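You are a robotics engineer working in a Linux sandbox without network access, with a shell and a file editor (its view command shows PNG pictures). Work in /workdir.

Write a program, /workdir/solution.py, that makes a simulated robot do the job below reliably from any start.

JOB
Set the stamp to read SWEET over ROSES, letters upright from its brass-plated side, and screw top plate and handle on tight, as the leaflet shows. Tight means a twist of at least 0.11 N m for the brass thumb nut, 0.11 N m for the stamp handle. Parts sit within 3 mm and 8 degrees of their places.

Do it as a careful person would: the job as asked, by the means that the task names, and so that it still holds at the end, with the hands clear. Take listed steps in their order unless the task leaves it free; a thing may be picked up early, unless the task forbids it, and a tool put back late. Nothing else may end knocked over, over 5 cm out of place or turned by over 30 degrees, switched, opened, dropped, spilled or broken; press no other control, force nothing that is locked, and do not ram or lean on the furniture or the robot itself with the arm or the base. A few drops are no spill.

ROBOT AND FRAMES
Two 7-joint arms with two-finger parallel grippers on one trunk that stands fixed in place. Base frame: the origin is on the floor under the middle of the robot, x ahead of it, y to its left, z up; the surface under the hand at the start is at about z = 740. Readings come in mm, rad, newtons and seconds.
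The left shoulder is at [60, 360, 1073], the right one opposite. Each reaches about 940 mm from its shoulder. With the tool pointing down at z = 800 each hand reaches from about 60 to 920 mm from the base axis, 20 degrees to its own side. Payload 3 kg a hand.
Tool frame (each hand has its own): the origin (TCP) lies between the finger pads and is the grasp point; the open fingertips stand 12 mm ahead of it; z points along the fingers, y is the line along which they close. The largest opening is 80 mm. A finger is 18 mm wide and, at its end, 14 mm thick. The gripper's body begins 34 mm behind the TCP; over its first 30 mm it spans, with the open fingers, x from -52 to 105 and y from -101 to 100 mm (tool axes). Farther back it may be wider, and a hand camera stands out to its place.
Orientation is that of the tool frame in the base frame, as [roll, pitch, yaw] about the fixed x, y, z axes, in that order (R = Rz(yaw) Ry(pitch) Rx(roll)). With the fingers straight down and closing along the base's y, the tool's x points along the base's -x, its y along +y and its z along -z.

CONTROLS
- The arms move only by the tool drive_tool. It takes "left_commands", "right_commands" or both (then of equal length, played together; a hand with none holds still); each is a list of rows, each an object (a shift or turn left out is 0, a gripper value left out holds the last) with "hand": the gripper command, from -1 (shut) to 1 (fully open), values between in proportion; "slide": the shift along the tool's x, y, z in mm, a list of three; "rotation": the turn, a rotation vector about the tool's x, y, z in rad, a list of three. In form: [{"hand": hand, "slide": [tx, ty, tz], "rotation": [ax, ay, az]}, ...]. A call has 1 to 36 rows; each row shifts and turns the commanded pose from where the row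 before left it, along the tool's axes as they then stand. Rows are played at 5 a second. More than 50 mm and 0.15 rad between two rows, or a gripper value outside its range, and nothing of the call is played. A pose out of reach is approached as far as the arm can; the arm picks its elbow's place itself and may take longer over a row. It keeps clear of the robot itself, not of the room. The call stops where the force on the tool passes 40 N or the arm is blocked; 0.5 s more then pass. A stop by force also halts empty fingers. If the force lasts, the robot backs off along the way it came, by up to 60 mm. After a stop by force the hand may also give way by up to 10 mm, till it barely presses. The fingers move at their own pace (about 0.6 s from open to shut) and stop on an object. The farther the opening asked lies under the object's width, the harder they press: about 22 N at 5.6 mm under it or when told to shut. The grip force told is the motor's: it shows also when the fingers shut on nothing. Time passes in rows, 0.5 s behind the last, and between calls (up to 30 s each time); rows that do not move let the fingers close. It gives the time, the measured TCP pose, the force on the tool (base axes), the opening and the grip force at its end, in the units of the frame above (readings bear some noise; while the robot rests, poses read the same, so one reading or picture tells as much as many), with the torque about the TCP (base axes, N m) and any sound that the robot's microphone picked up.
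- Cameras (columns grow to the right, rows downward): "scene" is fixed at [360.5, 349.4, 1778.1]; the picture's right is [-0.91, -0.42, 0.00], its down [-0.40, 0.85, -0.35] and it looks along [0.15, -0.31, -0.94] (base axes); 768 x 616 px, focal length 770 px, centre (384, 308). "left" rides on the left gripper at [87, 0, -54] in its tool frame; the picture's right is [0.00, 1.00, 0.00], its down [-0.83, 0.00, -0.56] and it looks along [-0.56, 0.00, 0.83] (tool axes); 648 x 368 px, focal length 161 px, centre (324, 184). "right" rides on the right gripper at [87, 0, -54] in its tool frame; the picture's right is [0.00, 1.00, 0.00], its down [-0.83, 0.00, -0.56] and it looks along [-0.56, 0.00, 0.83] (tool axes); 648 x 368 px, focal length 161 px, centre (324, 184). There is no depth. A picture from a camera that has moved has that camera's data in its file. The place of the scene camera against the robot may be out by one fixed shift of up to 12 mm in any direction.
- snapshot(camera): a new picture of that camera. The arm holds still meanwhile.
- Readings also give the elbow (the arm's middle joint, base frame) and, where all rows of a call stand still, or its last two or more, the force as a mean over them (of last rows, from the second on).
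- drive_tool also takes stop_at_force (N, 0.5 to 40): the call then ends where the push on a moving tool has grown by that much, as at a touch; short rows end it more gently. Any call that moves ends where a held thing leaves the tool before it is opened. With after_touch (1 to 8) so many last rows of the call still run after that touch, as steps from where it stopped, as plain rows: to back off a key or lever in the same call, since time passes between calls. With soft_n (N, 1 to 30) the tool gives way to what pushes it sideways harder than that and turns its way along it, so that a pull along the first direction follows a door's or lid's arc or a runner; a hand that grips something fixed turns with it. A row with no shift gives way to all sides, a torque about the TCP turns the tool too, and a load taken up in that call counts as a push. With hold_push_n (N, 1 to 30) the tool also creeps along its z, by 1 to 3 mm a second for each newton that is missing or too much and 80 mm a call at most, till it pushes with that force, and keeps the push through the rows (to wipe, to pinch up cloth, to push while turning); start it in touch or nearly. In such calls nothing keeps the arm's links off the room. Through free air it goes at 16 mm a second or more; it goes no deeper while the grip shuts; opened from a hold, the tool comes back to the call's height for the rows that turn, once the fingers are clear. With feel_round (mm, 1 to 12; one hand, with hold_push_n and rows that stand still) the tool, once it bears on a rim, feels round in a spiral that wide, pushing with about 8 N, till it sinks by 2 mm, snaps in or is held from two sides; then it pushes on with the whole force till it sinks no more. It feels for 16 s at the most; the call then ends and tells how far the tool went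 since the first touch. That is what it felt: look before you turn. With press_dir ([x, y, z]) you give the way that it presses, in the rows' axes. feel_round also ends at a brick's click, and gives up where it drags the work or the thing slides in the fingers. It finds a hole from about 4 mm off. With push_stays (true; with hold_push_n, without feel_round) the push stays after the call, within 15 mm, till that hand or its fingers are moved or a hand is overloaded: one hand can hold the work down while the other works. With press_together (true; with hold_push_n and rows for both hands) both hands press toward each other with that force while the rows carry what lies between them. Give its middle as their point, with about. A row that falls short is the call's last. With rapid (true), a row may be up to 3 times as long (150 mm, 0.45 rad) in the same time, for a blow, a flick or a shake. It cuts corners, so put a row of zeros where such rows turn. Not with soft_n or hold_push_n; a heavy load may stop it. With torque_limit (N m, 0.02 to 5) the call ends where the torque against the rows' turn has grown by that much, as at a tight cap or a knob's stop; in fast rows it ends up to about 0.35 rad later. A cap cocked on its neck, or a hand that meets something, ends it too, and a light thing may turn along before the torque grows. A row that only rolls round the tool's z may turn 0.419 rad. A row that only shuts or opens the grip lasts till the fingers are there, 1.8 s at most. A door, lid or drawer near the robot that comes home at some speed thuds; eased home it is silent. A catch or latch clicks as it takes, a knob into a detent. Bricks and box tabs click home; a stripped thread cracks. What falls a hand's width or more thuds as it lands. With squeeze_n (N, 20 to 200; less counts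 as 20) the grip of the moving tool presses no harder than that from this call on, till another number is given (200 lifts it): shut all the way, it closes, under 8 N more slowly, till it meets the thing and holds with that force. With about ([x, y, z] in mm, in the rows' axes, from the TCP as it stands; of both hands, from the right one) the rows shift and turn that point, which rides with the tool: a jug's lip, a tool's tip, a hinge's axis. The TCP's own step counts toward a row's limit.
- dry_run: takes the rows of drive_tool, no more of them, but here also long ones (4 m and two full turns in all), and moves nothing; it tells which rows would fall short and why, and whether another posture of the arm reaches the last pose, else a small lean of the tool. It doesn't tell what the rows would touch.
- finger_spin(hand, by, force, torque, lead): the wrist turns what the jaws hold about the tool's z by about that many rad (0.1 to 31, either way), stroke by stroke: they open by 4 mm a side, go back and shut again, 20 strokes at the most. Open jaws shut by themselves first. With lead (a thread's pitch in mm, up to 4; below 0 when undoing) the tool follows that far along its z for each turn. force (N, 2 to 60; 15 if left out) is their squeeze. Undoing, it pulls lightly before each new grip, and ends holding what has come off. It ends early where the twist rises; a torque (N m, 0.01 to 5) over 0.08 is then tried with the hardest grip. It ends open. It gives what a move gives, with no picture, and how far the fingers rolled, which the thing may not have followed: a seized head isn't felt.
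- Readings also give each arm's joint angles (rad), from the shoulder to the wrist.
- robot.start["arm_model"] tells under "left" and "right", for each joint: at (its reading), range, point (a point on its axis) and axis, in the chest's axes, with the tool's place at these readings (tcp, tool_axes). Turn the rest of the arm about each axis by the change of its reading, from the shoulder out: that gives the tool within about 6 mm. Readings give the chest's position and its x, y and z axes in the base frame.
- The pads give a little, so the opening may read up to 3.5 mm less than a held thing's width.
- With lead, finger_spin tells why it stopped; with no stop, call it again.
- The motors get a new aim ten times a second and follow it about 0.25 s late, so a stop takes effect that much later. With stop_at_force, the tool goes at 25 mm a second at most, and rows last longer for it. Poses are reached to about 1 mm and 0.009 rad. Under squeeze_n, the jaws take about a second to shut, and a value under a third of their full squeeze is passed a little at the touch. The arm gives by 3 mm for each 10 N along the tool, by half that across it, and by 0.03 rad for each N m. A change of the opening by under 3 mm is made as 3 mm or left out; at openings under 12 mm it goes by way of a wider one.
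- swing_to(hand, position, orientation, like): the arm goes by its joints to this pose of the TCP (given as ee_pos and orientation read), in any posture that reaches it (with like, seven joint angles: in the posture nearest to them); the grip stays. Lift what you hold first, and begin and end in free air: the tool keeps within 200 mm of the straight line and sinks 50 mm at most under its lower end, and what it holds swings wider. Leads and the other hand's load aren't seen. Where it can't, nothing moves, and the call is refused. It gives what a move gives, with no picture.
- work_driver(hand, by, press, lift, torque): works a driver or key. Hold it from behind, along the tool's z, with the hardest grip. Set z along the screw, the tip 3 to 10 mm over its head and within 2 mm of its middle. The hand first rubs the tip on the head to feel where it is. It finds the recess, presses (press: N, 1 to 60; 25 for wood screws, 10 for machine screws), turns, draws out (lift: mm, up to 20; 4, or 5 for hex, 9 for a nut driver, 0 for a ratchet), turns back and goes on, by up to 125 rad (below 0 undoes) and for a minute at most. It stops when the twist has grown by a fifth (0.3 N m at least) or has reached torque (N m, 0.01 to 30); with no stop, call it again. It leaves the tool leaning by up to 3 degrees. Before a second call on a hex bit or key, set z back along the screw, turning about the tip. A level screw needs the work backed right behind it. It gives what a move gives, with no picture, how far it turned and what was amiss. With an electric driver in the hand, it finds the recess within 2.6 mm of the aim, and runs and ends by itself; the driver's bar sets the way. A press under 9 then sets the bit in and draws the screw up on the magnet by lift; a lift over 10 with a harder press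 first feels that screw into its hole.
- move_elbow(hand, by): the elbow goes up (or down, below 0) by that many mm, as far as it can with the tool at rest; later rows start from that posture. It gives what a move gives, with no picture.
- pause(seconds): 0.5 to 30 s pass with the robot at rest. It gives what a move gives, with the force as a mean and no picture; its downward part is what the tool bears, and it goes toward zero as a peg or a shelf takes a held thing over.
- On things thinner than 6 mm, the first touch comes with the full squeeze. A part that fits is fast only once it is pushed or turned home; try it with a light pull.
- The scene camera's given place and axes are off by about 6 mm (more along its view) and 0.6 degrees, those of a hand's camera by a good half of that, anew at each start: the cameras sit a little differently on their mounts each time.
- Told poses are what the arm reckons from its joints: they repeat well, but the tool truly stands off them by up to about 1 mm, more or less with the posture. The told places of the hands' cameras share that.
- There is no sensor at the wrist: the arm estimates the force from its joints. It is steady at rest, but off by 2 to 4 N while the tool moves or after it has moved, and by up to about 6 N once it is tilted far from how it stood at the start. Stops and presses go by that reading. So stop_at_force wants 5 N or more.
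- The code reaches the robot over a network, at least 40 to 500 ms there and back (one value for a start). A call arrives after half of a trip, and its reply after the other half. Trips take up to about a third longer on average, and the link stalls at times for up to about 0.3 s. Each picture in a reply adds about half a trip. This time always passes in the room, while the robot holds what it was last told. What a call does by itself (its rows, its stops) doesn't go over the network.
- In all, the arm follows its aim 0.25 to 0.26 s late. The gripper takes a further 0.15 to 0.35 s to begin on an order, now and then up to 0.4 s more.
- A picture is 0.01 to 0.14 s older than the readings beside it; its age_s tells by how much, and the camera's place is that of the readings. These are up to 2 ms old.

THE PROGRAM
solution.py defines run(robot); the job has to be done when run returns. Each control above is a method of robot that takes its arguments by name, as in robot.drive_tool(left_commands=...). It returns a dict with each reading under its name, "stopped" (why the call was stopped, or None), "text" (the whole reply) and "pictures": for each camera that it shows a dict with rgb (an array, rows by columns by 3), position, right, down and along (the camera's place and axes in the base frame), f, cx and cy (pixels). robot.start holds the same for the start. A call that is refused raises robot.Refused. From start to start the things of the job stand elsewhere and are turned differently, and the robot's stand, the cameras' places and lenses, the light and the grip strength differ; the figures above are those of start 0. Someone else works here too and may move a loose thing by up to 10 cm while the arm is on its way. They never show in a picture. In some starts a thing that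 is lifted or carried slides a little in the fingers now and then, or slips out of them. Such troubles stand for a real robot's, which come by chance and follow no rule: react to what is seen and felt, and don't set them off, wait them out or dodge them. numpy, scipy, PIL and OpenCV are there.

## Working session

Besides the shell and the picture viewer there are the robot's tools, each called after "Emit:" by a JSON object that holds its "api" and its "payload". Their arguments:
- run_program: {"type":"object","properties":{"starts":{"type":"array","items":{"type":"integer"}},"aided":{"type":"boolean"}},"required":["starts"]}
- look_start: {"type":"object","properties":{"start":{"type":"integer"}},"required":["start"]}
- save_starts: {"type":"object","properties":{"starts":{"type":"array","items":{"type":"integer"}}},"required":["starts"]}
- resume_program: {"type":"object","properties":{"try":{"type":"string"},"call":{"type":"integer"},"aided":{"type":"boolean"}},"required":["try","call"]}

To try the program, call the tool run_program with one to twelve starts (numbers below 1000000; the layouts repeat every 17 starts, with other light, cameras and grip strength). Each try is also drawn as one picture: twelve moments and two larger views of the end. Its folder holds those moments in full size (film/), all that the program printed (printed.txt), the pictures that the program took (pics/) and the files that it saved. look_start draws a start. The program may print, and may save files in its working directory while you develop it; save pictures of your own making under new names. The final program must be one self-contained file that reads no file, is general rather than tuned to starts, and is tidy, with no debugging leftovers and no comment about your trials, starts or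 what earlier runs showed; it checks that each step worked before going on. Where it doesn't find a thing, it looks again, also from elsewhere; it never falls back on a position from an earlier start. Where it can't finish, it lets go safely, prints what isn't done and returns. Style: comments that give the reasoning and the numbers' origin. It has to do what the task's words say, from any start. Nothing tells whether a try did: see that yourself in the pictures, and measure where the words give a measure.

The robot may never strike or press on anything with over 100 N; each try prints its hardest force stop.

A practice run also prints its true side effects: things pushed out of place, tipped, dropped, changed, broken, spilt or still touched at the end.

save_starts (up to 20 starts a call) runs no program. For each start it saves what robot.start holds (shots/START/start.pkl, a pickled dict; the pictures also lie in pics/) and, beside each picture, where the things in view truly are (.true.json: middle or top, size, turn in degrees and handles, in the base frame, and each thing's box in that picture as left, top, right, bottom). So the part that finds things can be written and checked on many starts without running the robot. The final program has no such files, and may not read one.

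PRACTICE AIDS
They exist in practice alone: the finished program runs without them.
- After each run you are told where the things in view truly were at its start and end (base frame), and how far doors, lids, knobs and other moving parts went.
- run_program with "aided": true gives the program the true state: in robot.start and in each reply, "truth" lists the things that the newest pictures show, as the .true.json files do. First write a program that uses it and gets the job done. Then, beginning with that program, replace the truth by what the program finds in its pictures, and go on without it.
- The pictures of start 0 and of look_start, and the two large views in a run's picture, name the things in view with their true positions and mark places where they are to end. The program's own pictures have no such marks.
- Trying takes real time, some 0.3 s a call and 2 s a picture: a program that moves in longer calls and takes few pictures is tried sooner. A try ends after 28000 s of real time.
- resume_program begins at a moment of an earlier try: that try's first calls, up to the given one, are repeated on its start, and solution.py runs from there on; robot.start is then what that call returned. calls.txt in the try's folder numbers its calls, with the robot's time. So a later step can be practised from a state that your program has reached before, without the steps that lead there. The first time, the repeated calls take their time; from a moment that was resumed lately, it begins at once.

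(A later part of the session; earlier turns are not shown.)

```bash
cd /workdir; cat src/g_job.py
```

```text
# --------------------------------------------------------------------------------------
# The job
# --------------------------------------------------------------------------------------
@dataclass
class Step:
    name: str
    kind: Kind
    seat: np.ndarray        # the part's pose in the holder's frame
    letter: str = None


PLATE_TOP = POST_TOP + PLATE_THICK
# The leaflet's order. A letter reads toward the holder's -y when seen from the brass plate.
STEPS = ([Step(f"letter {k % 5 + 1} of {WORDS[k // 5]}", LETTER,
               flat_pose(*POCKETS[k], DECK_TOP - HEAD_FOOT, -np.pi / 2), letter)
          for k, letter in enumerate("".join(WORDS))]
         + [Step("the top plate", PLATE, flat_pose(0, 0, POST_TOP, 0)),
            Step("the left thumb nut", NUT, flat_pose(0, STUD_Y, PLATE_TOP, 0)),
            Step("the right thumb nut", NUT, flat_pose(0, -STUD_Y, PLATE_TOP, 0)),
            Step("the handle", HANDLE, flat_pose(0, 0, PLATE_TOP, 0))])


@dataclass
class Fit:
    """How a part meets its seat. Heights count from where it is home."""
    aparts: tuple           # how far it is off the middle; up to the first it goes in
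    heights: tuple          # and how high it then comes to bear
    entered: float          # under this height it is surely in
    lowest: float           # it is lowered no farther


# A block's narrower rubber goes 3 mm into a pocket that its stem still misses. The fingers
# can't follow it down between the letters. Nuts and handle ride up their hollow's chamfer.
FITS = {LETTER: Fit((0.45, 0.5, 1.45, 1.55), (0.0, 13.0, 13.0, 15.8), 11.0, 8.5),
        PLATE: Fit((0.7, 0.9), (0.0, 13.0), 6.0, -3.0),
        NUT: Fit((0.8, 2.2), (5.2, 7.7), 6.4, 0.0),
        HANDLE: Fit((0.8, 2.2), (5.2, 8.0), 7.2, 0.0)}
TWISTS = {NUT: 0.165, HANDLE: 0.22}     # well over the 0.11 asked: the reading is coarse
LEAST_TWIST = 0.13
PITCH = 0.8             # of the M5 studs
SEATED = 2.5            # a touch is good to 1.6 mm; what isn't seated stands 4 mm or more higher

# The left arm's places (the right one's are their mirror images) from which to look for the
# board: x, y, z, lean.
LOOKOUTS = ((560, 220, 1000, 0.2), (700, 350, 1050, 0.2), (450, 120, 1050, 0.0))
# Its views of its half of the kit, in the kit's frame: x, y, z, yaw, lean. The first six cover
# the table; the turned and leaning ones tell the camera's place on the hand from the kit's.
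TOUR = ((-200, 290, 160, 0, 0), (-200, 90, 160, 0, 0), (-60, 90, 160, 0, 0),
        (50, 90, 160, 0, 0), (50, 290, 160, 0, 0), (-60, 290, 160, 0, 0),
        (-10, 187, 110, 1.4, 0), (-40, 187, 110, 0, 0.4), (0, 187, 110, 0, -0.4),
        (-10, 187, 110, -1.4, 0), (0, 20, 125, 0, 0))
# Further views when something has gone wrong: a part may have rolled far, or be hidden.
WIDE_TOUR = ((-320, 50, 160, 0, 0), (-320, 260, 160, 0, 0), (-220, 440, 160, 0, 0),
             (0, 440, 160, 0, 0), (20, 150, 130, -0.8, -0.3), (-120, 60, 130, 0.8, 0))
PARKED = (570, 550, 940)        # out of the other arm's way, and clear of the work
UNFOLDED = 530.0        # with the TCP so far from the shoulder, the upper arm leans forward
HOVER = 50.0            # over a grip: the camera sees the part clear of the fingers
PATIENCE = 24           # mishaps, before it gives up


class Job:
    """What is known of the table, and the steps of the work on it."""

    def __init__(self, robot):
        readings = dict(robot.start)
        self.arms = [Arm(robot, name, readings) for name in ("left", "right")]
        self.kit = None
        self.holder = np.eye(4)         # its pose in the kit's frame
        self.leaflet, self.heaps = [], np.zeros((0, 3))
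        self.loose, self.done = [], []  # the parts that lie about, the steps that are finished
        self.placed = None              # once this step's part is in: the arm, and its pose there
        self.misses = []                # places where a part was believed to be and was not
        self.mishaps = 0

    # ---- What is where -----------------------------------------------------------------
    def seated(self, step):
        """A step's part as it is to sit."""
        return Part(step.kind, self.kit @ self.holder @ step.seat)

    def fitted_boxes(self, but=None):
        return [box for step in self.done if step.kind is not but
                for box in self.seated(step).boxes()]

    def screens(self):
        """What hides things from the cameras; the plate is clear."""
        return [box.moved(self.kit) for box in [DECK] + POSTS] + self.fitted_boxes(but=PLATE)

    def relief(self, without=None):
        boxes = [box.moved(self.kit) for box in [BOARD] + FIXTURES]
        boxes += [box for part in self.loose if part is not without for box in part.boxes()]
        return Relief(self.kit[2, 3], boxes + self.fitted_boxes() + self.leaflet, self.heaps)

    def doubts(self, part):
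        return sum(norm(part.middle - miss) < 15 for miss in self.misses)

    def approach(self, arms, point):
        """The arm and its pose that put the shut fingers on a point most easily."""
        relief, tools = self.relief(), [grip_pose(point, point[2], yaw, 0) for yaw in ALL_ROUND]
        return min(product(arms, tools),
                   key=lambda option: effort(option[0], relief, shifted(option[1], 20 * UP), 0))

    def look_out(self):
        """Find the board roughly, from high above."""
        for x, y, z, lean in LOOKOUTS:
            for arm in self.arms:
                arm.move(tool_pose((x, arm.side * y, z), 0, lean))
            kit = find_kit([arm.look() for arm in self.arms])
            if kit is not None:
                self.kit = at_height(kit, TABLE_Z)
                return
        raise Mishap("the project board was not found")

    def level(self, arm):
        """Touch the nearer rack's top, so that the arm knows its height over the kit."""
        for y in (187, 232, 142):       # somewhere else, should something lie there
            point = carry(self.kit, (-25, arm.side * y, RACK_TOP))
            height = self.touch(*self.approach([arm], point), 40, 20)
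            if height is not None and abs(height) < 6:
                arm.zero = height
                return
        self.kit = None
        raise Mishap("the rack was not met where it was seen")

    def tour(self, arm):
        """Pictures of the arm's half of the table."""
        if arm.zero is None:
            self.level(arm)
        stations, relief, views = list(TOUR), self.relief(), []
        if self.mishaps:        # from other places each time
            scatter = np.random.default_rng(self.mishaps).uniform(-1, 1, np.shape(WIDE_TOUR))
            stations += list(WIDE_TOUR + scatter * (30, 30, 0, 0.5, 0))
        for x, y, z, yaw, lean in stations:
            place = carry(self.kit, (x, arm.side * y, z))
            pose = tool_pose(place, arm.heading(place) + arm.side * yaw if yaw else 0, lean)
            for shift in sorted(range(-150, 300, 10), key=abs):     # as near as it easily gets
                near = shifted(pose, shift * unit((arm.shoulder - place) * (1, 1, 0)))
                if arm.strain(near) + relief.cramp(carry(near, hand_points(80))) < 1.5:
                    self.travel(arm, near, 80)
                    views.append(arm.look())
                    break
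        return views

    def calibrated_views(self):
        """Both arms' tours, brought to agree on where the kit is."""
        tours, kits = [self.tour(arm) for arm in self.arms], []
        for arm, views in zip(self.arms, tours):
            arm.mount, kit, share = calibrate(views, self.kit)
            kits.append(kit)
            if share < 0.6:
                self.kit = None
                raise Mishap("the board is not where it was")
        self.kit = shifted(kits[0], (kits[1] - kits[0])[:3, 3] / 2)
        for views, kit in zip(tours, kits):
            for view in views:
                view.correct(self.kit @ inv(kit))
        return tours[0] + tours[1]

    def survey(self):
        """Find all that lies about."""
        views = self.calibrated_views()
        self.leaflet, self.heaps = find_surroundings(views, self.kit)
        fitted = [self.seated(step) for step in self.done]
        for view in views:
            weigh_colours(view, self.kit, self.fitted_boxes(), self.leaflet)
        shelves = [shelf.moved(self.kit) for shelf in SHELVES]
        shelves += [part.boxes()[0] for part in fitted + self.loose if part.kind is PLATE]
        parts = find_parts(views, shelves, fitted)
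        # The plate is not moved before all blocks are in: one may lie on it, but not under it.
        self.loose = [part for part in parts if part.kind is not LETTER]
        if all(part.kind is not PLATE for part in fitted):
            self.loose += filter(None, [find_plate(views, self.kit, self.relief())])
        self.loose += [part for part in parts if part.kind is LETTER]

    def measure_holder(self, view, hiding):
        """Bring the kit's and the holder's frames up to date."""
        screens = self.screens() + hiding
        kit = sight_kit(view, self.kit, screens)
        if kit is None:
            raise Mishap("the board is not where it was")
        self.kit, self.holder = kit, inv(kit) @ sight_holder(view, kit, len(self.done), screens)

    # ---- Moving ------------------------------------------------------------------------
    def high(self, pose):
        return at_height(pose, max(pose[2, 3], self.kit[2, 3] + TRAVEL))

    def cross(self, arm, goal, opening=None):
        """Rise, go over everything to the place above goal, and come down to it."""
        relief = self.relief()
        points = hand_points(round(arm.opening if opening is None else opening))
        if arm.grip:
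            held = Part(arm.grip.kind, arm.grip.hold)
            points = np.vstack([points] + [box.surface(5) for box in held.boxes()])
        if arm.tool[2, 3] < self.high(arm.tool)[2, 3] - 2:
            arm.move(self.high(arm.tool), step=25)
        # The shoulder flips, if at all, where the upper arm passes the upright. Near
        # that place it takes only a small swing to undo it.
        out = (goal[:3, 3] - arm.shoulder) * (1, 1, 0)
        upright = arm.shoulder + unit(out) * min(norm(out), UNFOLDED)
        upright = at_height(tool_pose(upright, tool_angles(goal)[0]), self.kit[2, 3] + 190)
        for _ in range(2):
            if arm.flipped or (arm.joints[1] < 0 and norm(out) > UNFOLDED):
                arm.move(*route(arm, relief, upright, points), opening=opening)
                if arm.flipped:
                    arm.swing(upright)
            arm.move(*route(arm, relief, self.high(goal), points), opening=opening)
            if not arm.flipped:
                break
        if goal[2, 3] < self.high(goal)[2, 3] - 2:
            arm.move(goal, step=25)

    def park(self, arm):
        rest = tool_pose(np.multiply(PARKED, (1, arm.side, 1)))
        if norm((arm.tool - rest)[:3, 3]) > 10:
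            try:
                self.cross(arm, rest)
            except Mishap:
                arm.retreat(rest)

    def travel(self, arm, goal, opening=None):
        """Cross to goal, with the other arm out of the way."""
        for other in self.arms:
            if other is not arm:
                self.park(other)
        self.cross(arm, goal, opening)

    def touch(self, arm, tool, above, below):
        """How far over this pose the shut fingers meet something; None if they don't."""
        self.travel(arm, shifted(tool, above * UP), 0)
        height = (arm.tool - tool)[2, 3] if arm.feel(shifted(tool, -below * UP)) else None
        arm.move(shifted(tool, (above + max(height or 0, 0)) * UP), step=15)
        return height

    # ---- Picking up and putting down ---------------------------------------------------
    def candidates(self, step):
        """The parts that would do for a step; failing those, blocks that can't be read yet."""
        alike = [part for part in self.loose if part.kind is step.kind]
        parts = ([part for part in alike if part.letter == step.letter]
                 or [part for part in alike if part.letter is None])
        if not parts:
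            raise Mishap("its part was not found")
        # One that has fallen on the holder goes first, a doubtful one last.
        deck = DECK.moved(self.kit)
        ranks = [self.doubts(part) - 1.5 * (deck.top(part.middle) > 0) for part in parts]
        return [part for part, rank in zip(parts, ranks) if rank == min(ranks)]

    def choose(self, step, shifts):
        """The part to take for a step, how to take it, and whether that is to its seat."""
        def best(parts, planner, goal):
            options = [(part, planner(self.arms, self.relief(part), part, goal)) for part in parts]
            return min(options, key=lambda option: option[1].cost, default=(None, Plan()))

        parts = self.candidates(step)
        part, seating = best(parts, plan_seating, self.seated(step).pose)
        if seating.cost < 4 + 2 * shifts:
            return part, seating, True
        # It is awkward: a second grip from an open place is safer. Failing that, make room.
        neighbours = [other for other in self.loose
                      if other.kind is not PLATE and 0 < norm(other.middle - part.middle) < 70]
        for others in (parts, neighbours):
            other, shifting = best(others, plan_shifting, self.kit)
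            if shifting.cost < seating.cost:
                return other, shifting, False
            if seating.cost < np.inf:
                return part, seating, True
        raise Mishap("its part is out of reach")

    def lookouts_over(self, part, plan, opening):
        """Poses from which to look at a part closely; the last is over its grip."""
        arm, tool, relief = plan.arm, plan.grip.tool, self.relief(part)
        yaw, lean = tool_angles(tool)

        def drawback(hover):
            aslant = max(0.0, 0.65 - steepness(carry(hover, CAMERA), part))
            return (effort(arm, relief, hover, opening) + 25 * aslant
                    + 3 * abs(tool_angles(hover)[1]) + (hover - tool)[2, 3] / 40)

        around = []
        if part.kind is NUT and (self.mishaps or part.tilt > 0.1):      # it may have fallen over
            above = part.middle + (HOVER + 10) * UP
            around = [tool_pose(above, yaw + turn) @ make_pose((30, 0, 0)) for turn in QUARTERS[1:]]
            around = [pose for pose in around if effort(arm, relief, pose, opening) < 4]
        leans = {np.clip(lean, -limit, limit) for limit in (0.25, 0.4, MOST_LEAN)}
        hovers = [tool_pose(tool[:3, 3] + (HOVER + more) * UP, yaw, other)
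                  for more, other in product((0, 20, 45), leans)]
        return around + [min(hovers, key=drawback)]

    def confirm(self, part, plan, slack):
        """Look at a part closely and fit the grip to it; returns whether the plan still holds."""
        arm, tool, views = plan.arm, plan.grip.tool, []
        opening = max(plan.grip.opening, 46)        # so that it shows between the fingers
        for pose in self.lookouts_over(part, plan, opening):
            self.travel(arm, pose, opening)
            views.append(arm.look())
            sight_kit(views[-1], self.kit, self.screens())
            weigh_colours(views[-1], self.kit, self.fitted_boxes(), self.leaflet)
        found = recognise(views, self.relief(part), part)
        if found is None:
            self.misses.append(part.middle)
            arm.tried.append(tool)
            raise Mishap(f"the {part.kind.name} is not where it was")
        change, (yaw, lean) = found.pose @ inv(part.pose), tool_angles(tool)
        same = (norm(found.middle - part.middle) < 2.5 * slack and found.letter == part.letter
                and np.abs(change - np.eye(4))[:3, :3].max() < 0.15 * slack)
        part.pose, part.letter = found.pose, found.letter
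        position = carry(change, tool[:3, 3]) - views[-1].lifted * UP
        plan.grip.tool = tool_pose(position, yaw + yaw_of(change), lean)
        return same

    def pick(self, part, plan):
        """Grip the part, and check by the opening that it is between the pads."""
        arm, grip = plan.arm, plan.grip
        arm.tried.append(grip.tool)
        arm.move(shifted(grip.tool, HOVER * UP), opening=grip.opening)
        if arm.feel(grip.tool, 5, 8) and arm.tool[2, 3] > grip.tool[2, 3] + 3:
            raise Mishap(f"the fingers met something over the {part.kind.name}")
        arm.settle(grip.tool, 0.5, 2)
        arm.set_opening(0)
        width = arm.opening + 0.8       # the pads give by so much
        tolerance = 4.8 if part.kind is NUT and part.lying else 1.6     # it may be end to end
        if abs(width - grip.width) > tolerance:
            arm.set_opening(grip.opening)
            raise Mishap(f"the grip on the {part.kind.name} failed")
        # The fingers centre it along their line; across it, it stays where it was.
        grip.hold = shifted(grip.hold, (inv(arm.tool) @ grip.tool)[:3, 3] * (1, 0, 1))
        grip.width, arm.grip = width, grip
        self.loose.remove(part)

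    def put_down(self, arm, release):
        """Lower the held part till it touches, and let go; returns the part as it was then."""
        grip = arm.grip
        self.travel(arm, shifted(release, 14 * UP))
        if not arm.feel(shifted(release, -8 * UP), 2):
            raise Mishap(f"the {grip.kind.name} met no ground")
        part = Part(grip.kind, arm.tool @ grip.hold)
        arm.let_go(grip.opening)
        arm.move(shifted(arm.tool, 40 * UP), step=10)
        return part

    def shift(self, part, plan):
        """Set the held part down as planned. It settles into the nearest of its ways to rest."""
        kind, down = part.kind, self.put_down(plan.arm, plan.release)
        if kind is PLATE:
            part.pose = laid_down(self.relief(), down.pose)
        else:
            tilt, height = min(kind.rests, key=lambda rest: abs(rest[0] - down.tilt))
            yaw = down.heading if np.sin(tilt) > 0.1 else yaw_of(down.pose)
            level = Part(kind, plan.release @ plan.grip.hold).bottom
            part.pose = resting(kind, (*down.middle[:2], level + height), yaw, tilt)
        self.loose.append(part)

    def fetch(self, step):
        """Get the step's part into the fingers, upright and so that it can be seated."""
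        shifts, slack = 0, 1.0
        for _ in range(24):
            part, plan, direct = self.choose(step, shifts)
            if not self.confirm(part, plan, slack):
                slack = min(slack + 0.5, 4.0)       # looks from two sides need not agree finely
                continue
            self.pick(part, plan)
            if direct:
                return plan
            self.shift(part, plan)
            shifts, slack = shifts + 1, 1.0
        raise Mishap("its part could not be got ready")

    # ---- Seating -----------------------------------------------------------------------
    def aim(self, step, plan):
        """Carry the part over its seat and measure both. Gives the tool's pose for home,
        and how far a block's face is seen off its place across the fingers."""
        arm, kind, hold = plan.arm, step.kind, plan.grip.hold
        turn = inv(self.seated(step).pose) @ plan.release @ hold    # the symmetry that was chosen
        turn = flat_pose(0, 0, 0, yaw_of(turn) if kind is not LETTER else 0)
        self.travel(arm, self.high(plan.release))
        view, seen = arm.look(), None
        self.measure_holder(view, [] if kind is PLATE else Part(kind, view.tool @ hold).boxes())
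        if kind is LETTER:
            face = match_face([view], [view.tool @ hold], 8, step.letter)
            seen = (inv(view.tool) @ face.pose - hold)[0, 3]
            if face.score < 0.45 or abs(seen) > 6:
                raise Mishap("the block has slid in the fingers")
        home = self.seated(step).pose @ turn @ inv(hold)
        return tool_pose(home[:3, 3] - view.lifted * UP, *tool_angles(home)), seen

    def insert(self, arm, kind, home, seen):
        """Lower the part until it enters. Where it comes to bear on a rim, lift it and try
        the likeliest place that is left; sliding it over the rim would drag the board along.

        The belief is over where the seat is and how far the part has sagged in the fingers.
        """
        fit, step = FITS[kind], 0.15
        places, sags = level_grid((0, 0, 0), 5, 5, step), np.arange(-2, 5.1, 0.25)[:, None, None]
        # To the slanting camera, a sag of 1 mm looks like a shift of 1.5 mm.
        aside = 0 * sags if seen is None else seen - 1.5 * sags
        off_aim = norm(places + 0.7 * aside[..., None] * home[:3, 0], axis=-1)
        belief = (bell(sags, 0.5) + 0.02) * bell(aside, 1.2) * bell(off_aim, 0.6)
        start = fit.heights[-1] + 8
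        for _ in range(20):
            chance = ndimage.gaussian_filter(belief.sum(0), 0.5 / step)     # the arm's own scatter
            goal = shifted(home, places[np.unravel_index(chance.argmax(), chance.shape)])
            arm.move(shifted(goal, start * UP), step=15)
            arm.settle(shifted(goal, start * UP))
            arm.feel(shifted(goal, fit.lowest * UP))
            *off, height = (arm.tool - home)[:3, 3]
            apart = norm(places[..., :2] - off, axis=-1)
            bearing = np.maximum(sags + np.interp(apart, fit.aparts, fit.heights), fit.lowest)
            agreement = bell(height - bearing, 0.4)
            belief *= ndimage.gaussian_filter(agreement, (0, 0.25 / step, 0.25 / step)) + 0.01
            inside = belief[:, apart < fit.aparts[0] + 0.3].sum() / belief.sum()
            if height < fit.entered or inside > 0.95:
                return
            start = max(fit.heights[-1], height) + 2.5
            arm.move(at_height(arm.tool, home[2, 3] + start))
        raise Mishap(f"the {kind.name} did not enter")

    def release(self, arm, home):
        """The fingers don't fit between the letters: a block slides down the rest of its pocket."""
        if arm.grip.kind is LETTER:
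            arm.move(at_height(arm.tool, home[2, 3] + 10.5))
        arm.let_go(arm.grip.width + 12)

    def gap(self, step):
        """Press lightly on the placed part's top; returns how far it is over its seat."""
        (arm, home), top = self.placed, carry(self.seated(step).pose, UP * step.kind.height)
        tool = grip_pose(top, top[2], *tool_angles(home))
        clear = max(arm.tool[2, 3], tool[2, 3] + 18)        # of the part, before the fingers shut
        arm.move(at_height(arm.tool, clear), step=15)
        return self.touch(arm, tool, 18, 7)

    def not_seated(self, step):
        """The mishap that a step's part turns out not to be in its place."""
        self.placed = None
        self.misses.append(self.seated(step).middle)
        return Mishap(f"{step.name} is not seated")

    def screw(self, step):
        """Spin the part down its stud until it has twice taken the twist and sinks no more."""
        (arm, home), kind, foot = self.placed, step.kind, self.seated(step).pose[:3, 3]
        twist, opening, stops, last = TWISTS[kind], kind.width + 16, 0, np.inf
        # The fingertips stay 1.5 mm higher than they first took it, well clear of the plate.
        around = grip_pose(foot, foot[2] + kind.height - kind.grip_depth + 1.5, *tool_angles(home))
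        # One turn catches the thread, so that the part stays when it is let go.
        reached = arm.grip is not None and arm.spin(2 * np.pi, PITCH, twist, opening)
        for _ in range(12):
            gap = self.gap(step)
            if gap is None or not -SEATED < gap < 10:
                raise self.not_seated(step)
            sank = last - gap > PITCH / 2
            stops = reached + (0 if sank else stops)
            if stops >= 2 and gap < SEATED:
                return
            if not sank and not reached:        # the fingers slip round it before that twist
                twist = max(twist - 0.02, LEAST_TWIST)
            arm.set_opening(opening)
            arm.feel(around, 4, 8)
            turn = np.clip(2 * np.pi * (gap / PITCH + 1), 2 * np.pi, 31)
            # The tool is already as low as it will need to be, so it hardly follows the thread.
            reached, last = arm.spin(turn, PITCH / 8, twist, opening), gap
        raise Mishap(f"the {kind.name} did not get tight")

    def verify(self, step):
        """Feel that the part is down on its seat, and read a letter once more."""
        arm, gap = self.placed[0], self.gap(step)
        seated = gap is not None and abs(gap) < SEATED
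        if seated and step.kind is LETTER:
            arm.move(self.high(arm.tool), step=15, opening=40)
            view = arm.look()
            self.measure_holder(view, self.seated(step).boxes())
            seated = match_face([view], [self.seated(step).pose], 3, step.letter).score > 0.6
        if not seated:
            raise self.not_seated(step)

    def notice_placed(self, step):
        """A mishap may have left the step's part in its place all the same."""
        seated = self.seated(step)
        # Right over a stud, a nut or the handle can only be on it, however it looks.
        most_tilt = {LETTER: 0.2, PLATE: 0.04}.get(step.kind, np.inf)
        most_turn = 0.2 if step.kind is LETTER else np.inf
        for part in self.loose:
            if (part.kind is step.kind and part.letter == step.letter and self.doubts(part) < 2
                    and norm((part.middle - seated.middle) / (4, 4, 10)) < 1
                    and part.tilt < most_tilt
                    and abs(yaw_of(inv(seated.pose) @ part.pose)) < most_turn):
                self.loose.remove(part)
                self.placed = self.approach(self.arms, carry(seated.pose, UP * step.kind.height))
                return

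    def do(self, step):
        """Bring a step's part to its seat, and check that it is home."""
        self.notice_placed(step)
        if self.placed is None:
            plan = self.fetch(step)
            home, seen = self.aim(step, plan)
            self.insert(plan.arm, step.kind, home, seen)
            self.placed = (plan.arm, home)
            if step.kind not in TWISTS:
                self.release(plan.arm, home)
        if step.kind in TWISTS:
            self.screw(step)
        else:
            self.verify(step)
        self.placed = None
        self.done.append(step)

    # ---- The whole ---------------------------------------------------------------------
    def free_hands(self):
        """Put what is still held back where it was taken, and open the fingers."""
        for arm in self.arms:
            if arm.grip:
                try:
                    self.put_down(arm, arm.grip.tool)
                except Mishap as mishap:
                    print(f"Putting the part back: {mishap}.")
            arm.let_go(min(max(arm.opening + 10, 36), 80))

    def work(self):
        """Do the steps in order. After a mishap, look at the whole table again and go on."""
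        while len(self.done) < len(STEPS) and self.mishaps < PATIENCE:
            try:
                if self.mishaps:
                    self.free_hands()
                if self.kit is None:
                    self.look_out()
                self.survey()
                for step in STEPS[len(self.done):]:
                    self.do(step)
            except TROUBLES as trouble:
                print(f"At {STEPS[len(self.done)].name}: {trouble}.")
                self.mishaps += 1

    def finish(self):
        """Get the hands clear and tell how far the job is done."""
        try:
            self.free_hands()
            if self.kit is not None:
                for arm in self.arms:
                    self.park(arm)
        except TROUBLES as trouble:
            print(f"Clearing the hands: {trouble}.")
        left = ", ".join(step.name for step in STEPS[len(self.done):])
        print(f"Not done: {left}." if left else "The stamp is set and screwed tight.")


def run(robot):
    job = Job(robot)
    job.work()
    job.finish()
```

```bash
cd /workdir; cat src/a_head.py src/e_arm.py; cat dev/hooks.py
```

```text
"""Set the title stamp to SWEET over ROSES and screw its plate and handle on.

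Plan
  1. Find the project board and calibrate both hand cameras on its racks.
  2. Survey the table for the loose parts.
  3. Follow the leaflet: far row, near row, top plate, thumb nuts, handle.

Each part is looked at again right before it is gripped, measured in the fingers and
checked in its place. A part that lies on its side is first stood up, and one that
cannot go to its place in one grip is first set down nearer. After any mishap the part
is searched for anew and the step is repeated.

Units are mm, rad, N and N m. A pose is a 4 x 4 matrix.
"""
from dataclasses import dataclass
from functools import lru_cache
from itertools import chain, islice, product
from operator import itemgetter

import cv2
import numpy as np
from scipy import ndimage
from scipy.spatial import ConvexHull, QhullError
from scipy.spatial.transform import Rotation

# --------------------------------------------------------------------------------------
# Dimensions, measured in calibrated hand-camera pictures. The kit's frame lies on the
# table under the holder's middle; x points away from the brass plate, y to the left.
# --------------------------------------------------------------------------------------
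TABLE_Z = 740.0                     # from the task; each arm makes it exact by a touch
BOARD_TOP, RACK_TOP, REST_TOP = 9.0, 16.0, 17.0
DECK_TOP = 27.0                     # the holder's face with the pockets
POST_TOP = 43.0                     # its two posts, level with the seated letters
STUD_TOP, STUD_Y, STUD_RADIUS = 56.0, 67.0, 2.5
POCKET, POCKET_PITCH, ROW_X = 16.0, 22.0, 17.0
RACK_HOLE = 16.5
RACK_HOLES = [(x, side * 187.0 + y) for side in (1, -1)
              for x, y in ((20, -52), (20, 0), (20, 52), (-40, -26), (-40, 26))]
REST_X, REST_Y = -125.0, 40.0       # the two rests that carry the plate

HEAD, STEM, RUBBER = 19.0, 15.0, 13.0           # widths of a letter block's three steps
BLOCK_HEIGHT, HEAD_FOOT, STEM_FOOT = 32.0, 16.0, 3.0
PLATE_WIDTH, PLATE_LENGTH, PLATE_THICK = 58.0, 152.0, 6.0

WORDS = ("SWEET", "ROSES")          # far row, near row


class Mishap(Exception):
    """A step went wrong in a way that a fresh attempt may mend."""


# A fit breaks down on a picture that shows too little; fresh pictures mend that as well.
TROUBLES = (Mishap, ValueError, IndexError, QhullError, cv2.error)


# --------------------------------------------------------------------------------------
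# The arms
# --------------------------------------------------------------------------------------
ROWS = 36       # in one call, at most


class Arm:
    """One arm with its gripper and camera. Both arms share the latest readings."""

    def __init__(self, robot, name, readings):
        self.robot, self.name, self.readings = robot, name, readings
        self.side = 1 if name == "left" else -1
        self.mount = np.zeros(6)        # how its camera sits off the told place
        self.zero = None                # by how much it tells its height too high
        self.grip = None                # how it holds a part, while it does
        self.tried = []                 # the tool's poses at all its grips
        model = robot.start["arm_model"][name]
        joints = np.array(model["point"])
        self.shoulder = joints[0] + robot.start["chest position"]
        self.upper = norm(joints[3] - joints[0])
        self.fore = norm(joints[4] - joints[3])
        self.fore_bend = np.arccos(abs(unit(joints[4] - joints[3]) @ model["axis"][4]))
        to_tool = (model["tcp"] - joints[5]) @ np.array(model["tool_axes"]).T
        self.hand_length, self.hand_offset = abs(to_tool[2]), np.hypot(*to_tool[:2])
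        self.roll_range = model["range"][6]

    @property
    def tool(self):
        return make_pose(self.levelled(self.readings[self.name + "_ee_pos"]),
                         rot("xyz", self.readings[self.name + "_orientation"]))

    @property
    def opening(self):
        return self.readings[self.name + "_width"]

    @property
    def joints(self):
        return self.readings[self.name + "_joint angles"]

    @property
    def elbow(self):
        return self.readings[self.name + "_elbow"][2]

    @property
    def flipped(self):
        """Whether its first joint has swung round. It then stands off its readings in
        another way than when it was calibrated, by some millimetres."""
        return abs(self.joints[0]) > 1.6

    def levelled(self, position):
        return position - UP * (self.zero or 0.0)

    def heading(self, position):
        return np.arctan2(*(position - self.shoulder)[1::-1])

    def unwound(self, tool):
        """The tool's yaw, counted so that the wrist need not pass its end stops."""
        here = np.allclose(tool, self.tool)
        roll = self.joints[6] if here else np.mean(self.roll_range)
        middle = self.heading(tool[:3, 3]) + self.side * roll
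        return middle + wrap(tool_angles(tool)[0] - middle)

    def strain(self, tool):
        """How awkward a pose is for the arm with its elbow up; infinite if out of reach.

        Upper arm and forearm make a triangle in the upright plane through the wrist.
        """
        position, along = tool[:3, 3] - self.shoulder, tool[:3, 2]
        forearm = position * (1, 1, 0)
        for _ in range(4):      # the wrist sits off the tool's axis, toward the forearm
            offset = unit(forearm - (forearm @ along) * along)
            to_wrist = position - self.hand_length * along - self.hand_offset * offset
            span = norm(to_wrist)
            at_wrist = np.arccos(np.clip((span ** 2 + self.fore ** 2 - self.upper ** 2)
                                         / (2 * span * self.fore), -1, 1))
            pitch = np.arcsin(to_wrist[2] / span) - at_wrist - self.fore_bend
            level = unit(to_wrist * (1, 1, 0))
            forearm = level * np.cos(pitch) + UP * np.sin(pitch)
            bend = np.arccos(np.clip(forearm @ along, -1, 1))
            if bend < 0.2 and 250 < span < 0.8 * (self.upper + self.fore):
                return 1.2      # a straight wrist: the arm gets there by swinging its elbow out
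        twist = np.arccos(np.clip(unit(np.cross(forearm, along)) @ np.cross(UP, level), -1, 1))
        roll = self.side * np.arctan2(-offset @ tool[:3, 1], -offset @ tool[:3, 0])
        roll = abs(wrap(roll - np.mean(self.roll_range))) - np.ptp(self.roll_range) / 2
        slack = self.upper + self.fore - span
        # Keep off the stretched or folded elbow and the wrist's end stops.
        if slack < 8 or span < 250 or twist > 2.0 or roll > -0.15:
            return np.inf
        return 10 / slack + 0.1 / bend + 0.3 * twist ** 2 - 0.1 / roll

    def grudge(self, tool):
        """An extra cost for repeating a grip: the part is still there, so it did no good."""
        return 1.5 * sum(bell(np.abs(tool - old)[:3, :3].max(), 0.25) for old in self.tried
                         if norm((tool - old)[:3, 3]) < 15)

    def between(self, start, goal, step, turn=0.14):
        """Poses along the straight line to goal, the wrist turning the way that it can.
        The steps keep within a row's limits of 50 mm and 0.15 rad."""
        a, b = (np.r_[pose[:3, 3], self.unwound(pose), tool_angles(pose)[1]]
                for pose in (start, goal))
        count = int(max(norm((b - a)[:3]) / step, norm((b - a)[3:]) / turn)) + 1
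        return [tool_pose(c[:3], *c[3:]) for c in np.linspace(a, b, count + 1)[1:-1]] + [goal]

    def call(self, control, **arguments):
        """Use a control, take over its readings and check that a held part is still there."""
        try:
            reply = getattr(self.robot, control)(**arguments)
        except self.robot.Refused as refusal:
            raise Mishap(f"the {self.name} arm refused: {refusal}") from refusal
        self.readings.update(reply)
        if self.grip and abs(self.opening - self.grip.width) > 3.5:
            kind, self.grip = self.grip.kind, None
            raise Mishap(f"the {kind.name} slipped out of the fingers")
        return reply

    def play(self, poses, opening=None, **options):
        """Drive through the poses; returns why the arm stopped short, or None."""
        while poses:
            rows, last = [], self.tool
            for pose in poses[:ROWS]:
                step, last = inv(last) @ pose, pose
                rows.append({"slide": step[:3, 3].tolist(),
                             "rotation": Rotation.from_matrix(step[:3, :3]).as_rotvec().tolist()})
            if opening is not None:
                rows[0]["hand"] = opening / 40 - 1
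            reply = self.call("drive_tool", **{self.name + "_commands": rows}, **options)
            if reply["stopped"]:
                return reply["stopped"]
            poses = poses[ROWS:]
            if poses:           # go on from where the arm really got
                poses = self.between(self.tool, poses[0], 45) + poses[1:]
        return None

    def move(self, *goals, step=40.0, opening=None):
        """Move through free air along straight lines, more gently with a part."""
        step = min(step, 25.0) if self.grip else step
        for _ in range(2):
            poses, last = [], self.tool
            for goal in goals:
                poses, last = poses + self.between(last, goal, step), goal
            stopped = self.play(poses, opening)
            if stopped:
                raise Mishap(f"the {self.name} arm was stopped: {stopped}")
            miss = inv(goals[-1]) @ self.tool
            if norm(miss[:3, 3]) < 4 and Rotation.from_matrix(miss[:3, :3]).magnitude() < 0.04:
                return
            goals = goals[-1:]
        raise Mishap(f"the {self.name} arm fell short")

    def retreat(self, rest):
        """Get out of any posture: up and back without turning, then by the joints."""
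        for position in (self.tool[:3, 3] + 60 * UP, rest[:3, 3]):
            start = self.tool
            count = int(norm(position - start[:3, 3]) / 30) + 2
            points = np.linspace(start[:3, 3], position, count)
            self.play([make_pose(point, start[:3, :3]) for point in points[1:]])
        self.swing(rest)

    def swing(self, goal):
        """Go by the joints, into the plain posture with the elbow up."""
        heading = self.heading(goal[:3, 3])
        roll = self.side * (self.unwound(goal) - heading)
        self.call("swing_to", hand=self.name,
                  position=(goal[:3, 3] + UP * (self.zero or 0.0)).tolist(),
                  orientation=Rotation.from_matrix(goal[:3, :3]).as_euler("xyz").tolist(),
                  like=[-self.side * heading, 0.25, 0.0, 2.1, 0.0, 0.8, roll])

    def feel(self, goal, step=1.5, force=6.0):
        """Creep down toward goal; returns whether something was touched on the way.
        The force reads up to 4 N off while the tool moves, hence the limit."""
        stopped = self.play(self.between(self.tool, goal, step), stop_at_force=force)
        return stopped is not None or (self.tool - goal)[2, 3] > 2.5      # the stop comes late

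    def settle(self, goal, tolerance=0.3, tries=3):
        """The joints stick by about half a millimetre: nudge until the error is small."""
        for _ in range(tries):
            if norm((self.tool - goal)[:2, 3]) < tolerance:
                break
            self.play([goal])

    def set_opening(self, opening):
        return self.play([self.tool], opening)

    def let_go(self, opening):
        self.grip = None
        self.set_opening(opening)

    def spin(self, angle, pitch, twist, opening):
        """Turn what is between the fingers and let go; returns whether the twist was reached."""
        self.grip, elbow = None, self.elbow
        reply = self.call("finger_spin", hand=self.name, by=angle, lead=pitch, torque=twist)
        self.set_opening(opening)       # a spin that is cut short leaves the fingers shut
        if self.elbow < elbow - 30:     # the strokes let the elbow sink till the wrist has no room
            self.call("move_elbow", hand=self.name, by=elbow - self.elbow)
        return "torque asked" in (reply["stopped"] or "")

    def look(self):
        picture = self.robot.snapshot(camera=self.name)["pictures"][self.name]
        picture = dict(picture, position=self.levelled(picture["position"]))
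        return View(picture, self.tool, self.opening, self.mount)


# ---- development hooks ----
import pickle as _pickle, traceback as _tb, time as _time
np.set_printoptions(suppress=True, precision=2, linewidth=200)
_LOG = []
_TR = open("trace.txt", "w")
_N = [0]
_STATE = {}
def _p(*a):
    print(f"[{_N[0]:3d} {_STATE.get('clock', 0):6.1f}]", *a, file=_TR, flush=True)
_look0 = Arm.look
def _look(self):
    view = _look0(self)
    reply = _STATE['reply']; picture = reply["pictures"][self.name]
    meta = {k: v for k, v in picture.items() if k != "rgb"}; meta['position'] = self.levelled(meta['position'])
    _LOG.append(dict(arm=self.name, meta=meta, png=cv2.imencode(".png", picture["rgb"])[1], tool=self.tool, opening=self.opening,
                     mount=np.array(self.mount), truth=reply.get("truth"), clock=self.readings["clock"], call=_N[0],
                     who=[f.name for f in _tb.extract_stack()[-8:-1]], joints=self.readings[self.name + "_joint angles"]))
    return view
Arm.look = _look
class _Robot:
    def __init__(s, r): s._r = r; s.start = r.start; s.Refused = r.Refused
    def __getattr__(s, n):
        f = getattr(s._r, n)
        def g(**kw):
            _N[0] += 1
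            out = _STATE['reply'] = f(**kw)
            _STATE['clock'] = out.get('clock', _STATE.get('clock', 0))
            extra = [l for l in out['text'].split('\n') if l and not l.startswith(('left', 'right', 'chest', 'clock', 'stopped', 'stops so far'))] if n != 'snapshot' else []
            h = kw.get('hand') or ('left' if 'left_commands' in kw else 'right')
            if n in ('finger_spin', 'move_elbow') or n != 'snapshot' and out[h + '_elbow'][2] < 1100: extra.append(f"ELBOW {out[h + '_elbow']}")
            if n in ('finger_spin', 'swing_to') or extra or (out.get('stopped') and 'as much as was asked' not in out['stopped']):
                _p('     *', n, h, out.get('stopped'), extra, out[h + '_ee_pos'], out[h + '_width'], out[h + '_joint angles'][:3] if n == 'swing_to' else '')
            return out
        return g
def _truth(point):
    T = [t for t in (_LOG[-1]['truth'] or []) if 'centre' in t and t['name'] not in ('stamp holder', 'stamp project board')]
    if not T: return ''
    t = min(T, key=lambda t: np.linalg.norm(np.subtract(t['centre'], point)))
    return f"T:{t['name'][-5:]} {np.subtract(t['centre'], point)} tilt {t.get('tilt')}"
def _ang(t): return np.array(tool_angles(t))
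def _wrap(owner, name, after=None, before=None):
    f = owner[name] if isinstance(owner, dict) else getattr(owner, name)
    def g(*a, **k):
        if before: before(*a, **k)
        try:
            out = f(*a, **k)
        except Mishap as e:
            if not getattr(e, 'told', 0): _p('!!! MISHAP in', name, e); e.told = 1
            raise
        if after: after(out, *a, **k)
        return out
    if isinstance(owner, dict): owner[name] = g
    else: setattr(owner, name, g)
def _caller(): return [f.name for f in _tb.extract_stack() if f.name not in ('g', '<lambda>', '_caller', '_feel', '_face', '_outl')][-1]
G = globals()
_wrap(Job, 'survey', lambda o, j: _p('survey', j.kit[:3, 3], [(p.letter or p.kind.name[:5]) + ('' if p.tilt < .05 else f'~{p.tilt:.1f}') + str(np.round(p.middle[:2]).astype(int)) for p in j.loose], [a.mount[:3] for a in j.arms]))
def _save(j, s):
    _p('== ', s.name, s.letter or '')
    _STATE.setdefault('jobs', {})[_N[0]] = dict(kit=j.kit, holder=j.holder, leaflet=[(b.low, b.high, b.pose) for b in j.leaflet], heaps=j.heaps,
        loose=[(p.kind.name, p.pose, p.letter) for p in j.loose], done=len(j.done), mounts=[a.mount for a in j.arms], zeros=[a.zero for a in j.arms])
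_wrap(Job, 'do', before=_save)
_wrap(Job, 'choose', lambda o, j, s, n: _p('  plan', 'seat' if o[2] else 'SHIFT', o[0].letter, np.round(o[0].middle), f'tilt {o[0].tilt:.1f}', o[1].arm.name, f'cost {o[1].cost:.1f}', _ang(o[1].grip.tool), '>', _ang(o[1].release), np.round(o[1].release[:2, 3]), o[1].grip.width, o[1].grip.opening))
_wrap(G, 'recognise', lambda o, v, k, p: _p(f'  recog #{len(_LOG) - 1}', None if o is None else (o.letter, round(o.score, 2), o.middle - p.middle, round(o.tilt, 1), round(np.degrees(np.arctan2(*o.pose[1::-1, 2])))), len(v), f'dz {v[-1].lifted:.2f}', _truth((o or p).middle)))
_wrap(Job, 'pick', lambda o, j, p, pl: _p('  picked w', pl.arm.opening, 'miss', (inv(pl.arm.tool) @ pl.grip.tool)[:3, 3]))
_wrap(Job, 'measure_holder', lambda o, j, v, p=(): _p(f'  holder #{len(_LOG) - 1}', j.kit[:2, 3], f'{yaw_of(j.kit) * 1000:.1f}', j.holder[:2, 3], f'{yaw_of(j.holder) * 1000:.1f}', f'dz {v.tool[2, 3] - _LOG[-1]["tool"][2, 3]:.2f}'))
def _face(o, v, poses, *a):
    if _caller() in ('aim', 'verify'): _p('  face', _caller(), round(o.score, 2), 'tool-frame shift', v[0].tool[:3, :3].T @ (o.pose - poses[0])[:3, 3], _truth(o.middle))
_wrap(G, 'match_face', _face)
def _outl(o, v, kind, poses, *a):
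    if _caller() in ('aim', 'verify'): _p('  outline', _caller(), round(o[0].score, 2), (o[0].pose - poses[0])[:3, 3], _truth(o[0].middle))
_wrap(G, 'match_outline', _outl)
_wrap(Job, 'insert', before=lambda j, a, k, h, s: _STATE.update(home=h))
def _feel(o, arm, goal, *a, **k):
    if _caller() == 'insert': _p('    peck', (goal - _STATE['home'])[:2, 3], '->', (arm.tool - _STATE['home'])[:3, 3], o, arm.readings[arm.name + '_contact_force'])
    elif _caller() == 'touch': pass
    elif o: _p('    touch in', _caller(), (arm.tool - goal)[:3, 3], arm.readings[arm.name + '_contact_force'])
_wrap(Arm, 'feel', _feel)
_wrap(Job, 'touch', lambda o, j, a, *r: _p('    gap', a.name, o and round(o, 2)))
for _n in ('put_down', 'aim', 'screw', 'verify', 'confirm', 'cross'): _wrap(Job, _n)
_run = job if "job" in globals() else run
def run(robot):
    try:
        _run(_Robot(robot))
    finally:
        _pickle.dump(_LOG, open("log.pkl", "wb")); _pickle.dump(_STATE.get('jobs'), open("jobs.pkl", "wb"))
```

```bash
cd /workdir; head -60 runs/032_start1006/trace.txt | cut -c1-260; echo ...; grep -n "thumb nut" runs/032_start1006/trace.txt; sed -n '/right thumb nut/,$p' runs/032_start1006/trace.txt | cut -c1-260 | head -70
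```

```text
[  9   17.6]     gap left 0.5
[ 37   56.6]     gap right 0.4
[ 60   81.2] survey [672.76  39.61 740.  ] ['handl~1.6[ 495 -168]', 'thumb[745 155]', 'thumb[528 319]', 'top p[548  40]', 'O[ 660 -232]', 'T[497 220]', 'W[703 308]', 'E[ 706 -240]', 'E[ 571 -190]', 'R[521 -77]', 'E[552 264]', 'S[410 -57]', 'block~1.6[773 365]'
[ 60   81.2] ==  letter 1 of SWEET S
[ 60   81.2]   plan seat S [410. -57. 756.] tilt 0.0 left cost 1.0 [-1.83  0.  ] > [-1.57  0.  ] [690.  84.] 19.0 37.0
[ 64  117.4]   recog #24 ('S', 0.91, array([-0.51,  0.03,  0.  ]), np.float64(0.0), 0) 1 dz 0.23 
[ 67  123.4]   picked w 18.2 miss [-0.03  0.18 -0.17]
[ 70  127.8]   holder #25 [672.02  40.05] 0.4 [ 0.03 -0.1 ] 0.4 dz 0.31
[ 70  127.8]   face aim 0.79 tool-frame shift [ 0.3 -0.  -0. ] 
[ 75  134.2]     peck [ 0.   -0.15] -> [ 0.68 -0.39  8.58] False [-0.1, 0.1, 0.9]
[ 83  145.5]     gap left -0.1
[ 85  147.0]   holder #26 [671.74  39.6 ] -0.3 [0.5  0.05] -0.9 dz 0.13
[ 85  147.0]   face verify 0.94 tool-frame shift [-0.7  0.1  0. ] 
[ 85  147.0] ==  letter 2 of SWEET W
[ 85  147.0]   plan seat W [703. 308. 765.] tilt 0.0 left cost 1.0 [-1.54  0.  ] > [-1.57  0.  ] [689.  62.] 19.0 37.0
[ 88  149.8]   recog #27 ('W', 0.93, array([-0.49, -0.51,  0.  ]), np.float64(0.0), 0) 1 dz 0.13 
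[ 91  155.3]   picked w 18.2 miss [ 0.22 -0.06  0.63]
[ 94  159.0]   holder #28 [671.95  39.45] 1.0 [0.37 0.04] -3.2 dz -0.08
[ 94  159.0]   face aim 0.76 tool-frame shift [ 0.4 -0.3  0. ] 
[ 96  163.0]     peck [ 0.   -0.15] -> [ 0.23 -0.24  8.29] False [2.2, -1.1, 1.7]
[104  173.3]     gap left -0.1
[106  174.8]   holder #29 [672.19  39.74] 0.8 [0.42 0.06] -2.3 dz 0.01
[106  174.8]   face verify 0.93 tool-frame shift [-0.1 -0.2  0. ] 
[106  174.8] ==  letter 3 of SWEET E
[106  174.8]   plan seat E [ 571. -190.  765.] tilt 0.0 left cost 1.1 [-1.63  0.  ] > [-1.57  0.  ] [690.  40.] 19.0 37.0
[109  178.0]   recog #30 ('E', 0.9, array([-0.59, -0.21,  0.  ]), np.float64(0.0), 0) 1 dz -0.11 
[114  184.8]   picked w 18.2 miss [0.18 0.28 0.09]
[117  189.1]   holder #31 [672.1   39.88] 2.1 [ 0.34 -0.09] -3.7 dz 0.25
[117  189.1]   face aim 0.71 tool-frame shift [-0.3 -0.2  0. ] 
[122  195.5]     peck [0.   0.15] -> [-0.25  0.91  8.97] False [-0.5, -1.0, 0.9]
[130  206.1]     gap left -0.3
[132  207.6]   holder #32 [671.92  39.64] 1.4 [0.01 0.37] -1.2 dz 0.34
[132  207.6]   face verify 0.91 tool-frame shift [ 0.3 -0.4  0. ] 
[132  207.6] ==  letter 4 of SWEET E
[132  207.6]   plan seat E [ 706. -240.  765.] tilt 0.0 right cost 1.2 [0.46 0.  ] > [-3.14  0.  ] [689.  18.] 19.0 37.0
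[136  214.5]   recog #33 ('E', 0.77, array([-0.19, -0.47,  0.  ]), np.float64(0.0), 0) 1 dz -0.45 
[141  221.3]   picked w 18.2 miss [-0.22  0.49  0.55]
[144  226.9]   holder #34 [672.36  39.69] -0.1 [-0.07  0.83] 0.5 dz 0.84
[144  226.9]   face aim 0.53 tool-frame shift [-1.2 -0.6 -0. ] 
[146  231.1]     peck [0.6 0. ] -> [ 0.39 -0.53  8.69] False [-0.4, -0.5, -1.0]
[154  242.2]     gap right -0.3
[156  243.2]   holder #35 [672.69  39.54] -0.7 [0.12 0.68] 1.7 dz 0.94
[156  243.2]   face verify 0.83 tool-frame shift [-0.4  0.2  0. ] 
[156  243.2] ==  letter 5 of SWEET T
[156  243.2]   plan seat T [497. 220. 765.] tilt 0.0 right cost 1.2 [1.02 0.  ] > [-3.14  0.  ] [690.  -4.] 19.0 37.0
[159  248.1]   recog #36 ('T', 0.82, array([1.12, 0.96, 0.  ]), np.float64(0.0), 0) 1 dz 0.47 
[162  253.9]   picked w 18.2 miss [ 0.14  0.41 -0.33]
[165  258.9]   holder #37 [672.48  39.51] -1.6 [-0.1  0.9] 0.8 dz 0.94
[165  258.9]   face aim 0.59 tool-frame shift [-0.2 -0.2  0. ] 
[170  265.1]     peck [0.15 0.  ] -> [-0.11 -0.49  8.88] False [-0.7, -0.5, -0.6]
[178  276.1]     gap right -0.2
[180  277.6]   holder #38 [672.72  39.6 ] -0.5 [0.18 0.79] 1.5 dz 0.86
[180  277.6]   face verify 0.8 tool-frame shift [-0.7  0.1  0. ] 
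[180  277.6] ==  letter 1 of ROSES R
[180  277.6]   plan seat R [521. -77. 765.] tilt 0.0 left cost 0.9 [-0.93  0.  ] > [-1.57  0.  ] [656.  84.] 19.0 37.0
[184  287.7]   recog #39 ('R', 0.9, array([-0.51, -0.3 ,  0.  ]), np.float64(0.0), 0) 1 dz 0.03 
[190  295.9] !!! MISHAP in pick the grip on the block failed
[264  381.1] survey [672.59  39.64 740.  ] ['handl~1.6[ 495 -168]', 'thumb[528 320]', 'thumb[745 155]', 'top p[547  40]', 'O[ 660 -231]', 'E[552 265]', 'R[581 -95]', 'block~1.6[772 365]', 'block[ 870 -163]'] [array([-0.46,  0.06, -3.76]), array([ 1.24, -1.87, 
[264  381.1] ==  letter 1 of ROSES R
[264  381.1]   plan seat R [581. -95. 765.] tilt 0.0 left cost 0.9 [-0.93  0.  ] > [-1.57  0.  ] [656.  84.] 19.0 37.0
...
141:[536  840.1] ==  the left thumb nut 
155:[591 1082.5] ==  the right thumb nut 
165:[629 1227.2] !!! MISHAP in screw the right thumb nut is not seated
167:[702 1315.3] ==  the right thumb nut 
[591 1082.5] ==  the right thumb nut 
[591 1082.5]   plan seat None [528. 320. 756.] tilt 0.0 left cost 1.2 [-1.05  0.  ] > [-1.57  0.  ] [673. -28.] 18.0 36.0
[603 1100.0]   recog #136 (None, np.float64(0.65), array([ 0.44, -0.44,  0.  ]), np.float64(0.0), 0) 3 dz -0.01 
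[606 1105.4]   picked w 17.0 miss [-0.29 -0.16 -1.01]
[609 1110.6]   holder #137 [672.25  39.95] 0.6 [0.28 0.38] -7.8 dz 0.27
[611 1114.4]     peck [0. 0.] -> [-0.06 -0.23  5.18] True [0.9, -2.1, 2.6]
[612 1142.3]      * finger_spin left None ['fingers rolled: 6.283', 'strokes: 4', 'ELBOW [330.9, 234.9, 1204.9]'] [671.5, -26.8, 806.5] 28.3 
[619 1150.3]     gap left 8.3
[622 1216.6]      * finger_spin left None ['fingers rolled: 18.326', 'strokes: 7', 'ELBOW [360.1, 287.0, 1178.9]'] [671.4, -26.9, 804.1] 28.3 
[629 1227.2]     gap left 14.6
[629 1227.2] !!! MISHAP in screw the right thumb nut is not seated
[702 1315.3] survey [672.61  39.66 740.  ] ['handl~1.6[ 495 -169]', 'thumb[673 -26]'] [array([-0.53,  0.16, -3.83]), array([ 0.96, -1.92, -6.03])]
[702 1315.3] ==  the right thumb nut 
[707 1353.2]     gap right 2.1
[710 1416.8]      * finger_spin right the twist at the wrist rose to the torque asked for ['fingers rolled: 13.387', 'strokes: 7', 'ELBOW [310.9, -224.9, 1233.0]'] [672.5, -27.9, 804.5] 28.5 
[717 1426.8]     gap right 0.4
[720 1476.8]      * finger_spin right the twist at the wrist rose to the torque asked for ['fingers rolled: 3.735', 'strokes: 6', 'ELBOW [343.1, -291.0, 1220.9]'] [671.6, -28.3, 805.7] 26.9 
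[727 1488.4]     gap right 0.4
[727 1488.4] ==  the handle 
[727 1488.4]   plan SHIFT None [ 495. -169.  763.] tilt 1.6 right cost 0.9 [ 2.48 -0.52] > [0.52 1.05] [ 403. -198.] 28.0 46.0
[730 1495.7]   recog #172 (None, np.float64(0.8), array([ 1.  , -1.38,  0.  ]), np.float64(1.6), -36) 1 dz -0.33 
[734 1502.1]   picked w 26.0 miss [-0.09  0.07  0.37]
[738 1511.1]     touch in put_down [ 0.73  0.46 11.12] [-2.7, -0.6, -0.4]
[740 1513.8]   plan seat None [ 401. -200.  761.] tilt 0.0 left cost 0.9 [-1.57  0.  ] > [-1.06  0.  ] [673.  40.] 28.0 46.0
[745 1523.3]   recog #173 (None, np.float64(0.9), array([-0.62, -2.62,  0.  ]), np.float64(0.0), 0) 1 dz -0.12 
[745 1523.3]   plan seat None [ 400. -202.  761.] tilt 0.0 left cost 0.9 [-1.57  0.  ] > [-1.06  0.  ] [673.  40.] 28.0 46.0
[749 1526.1]   recog #174 (None, np.float64(0.9), array([0.19, 0.38, 0.  ]), np.float64(0.0), 0) 1 dz 0.03 
[753 1532.0]   picked w 26.2 miss [0.09 0.39 0.29]
[756 1537.0]   holder #175 [672.23  39.64] -0.1 [ 0.02 -1.01] 2.8 dz -0.03
[758 1540.7]     peck [0. 0.] -> [1.11 0.14 2.47] False [0.7, -0.6, 5.1]
[759 1560.1]      * finger_spin left None ['fingers rolled: 6.283', 'strokes: 3', 'ELBOW [357.1, 344.9, 1208.1]'] [672.7, 41.0, 824.8] 41.6 
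[764 1572.2]     gap left 1.9
[767 1644.7]      * finger_spin left the twist at the wrist rose to the torque asked for ['fingers rolled: 12.584', 'strokes: 8', 'ELBOW [319.9, 262.0, 1244.1]'] [672.6, 40.4, 824.2] 41.6 
[772 1653.4]     gap left 0.3
[775 1670.0]      * finger_spin left the twist at the wrist rose to the torque asked for ['fingers rolled: 0.035', 'strokes: 2', 'ELBOW [320.1, 262.1, 1244.1]'] [672.9, 38.5, 823.3] 41.6 
[780 1678.7]     gap left 0.4
```

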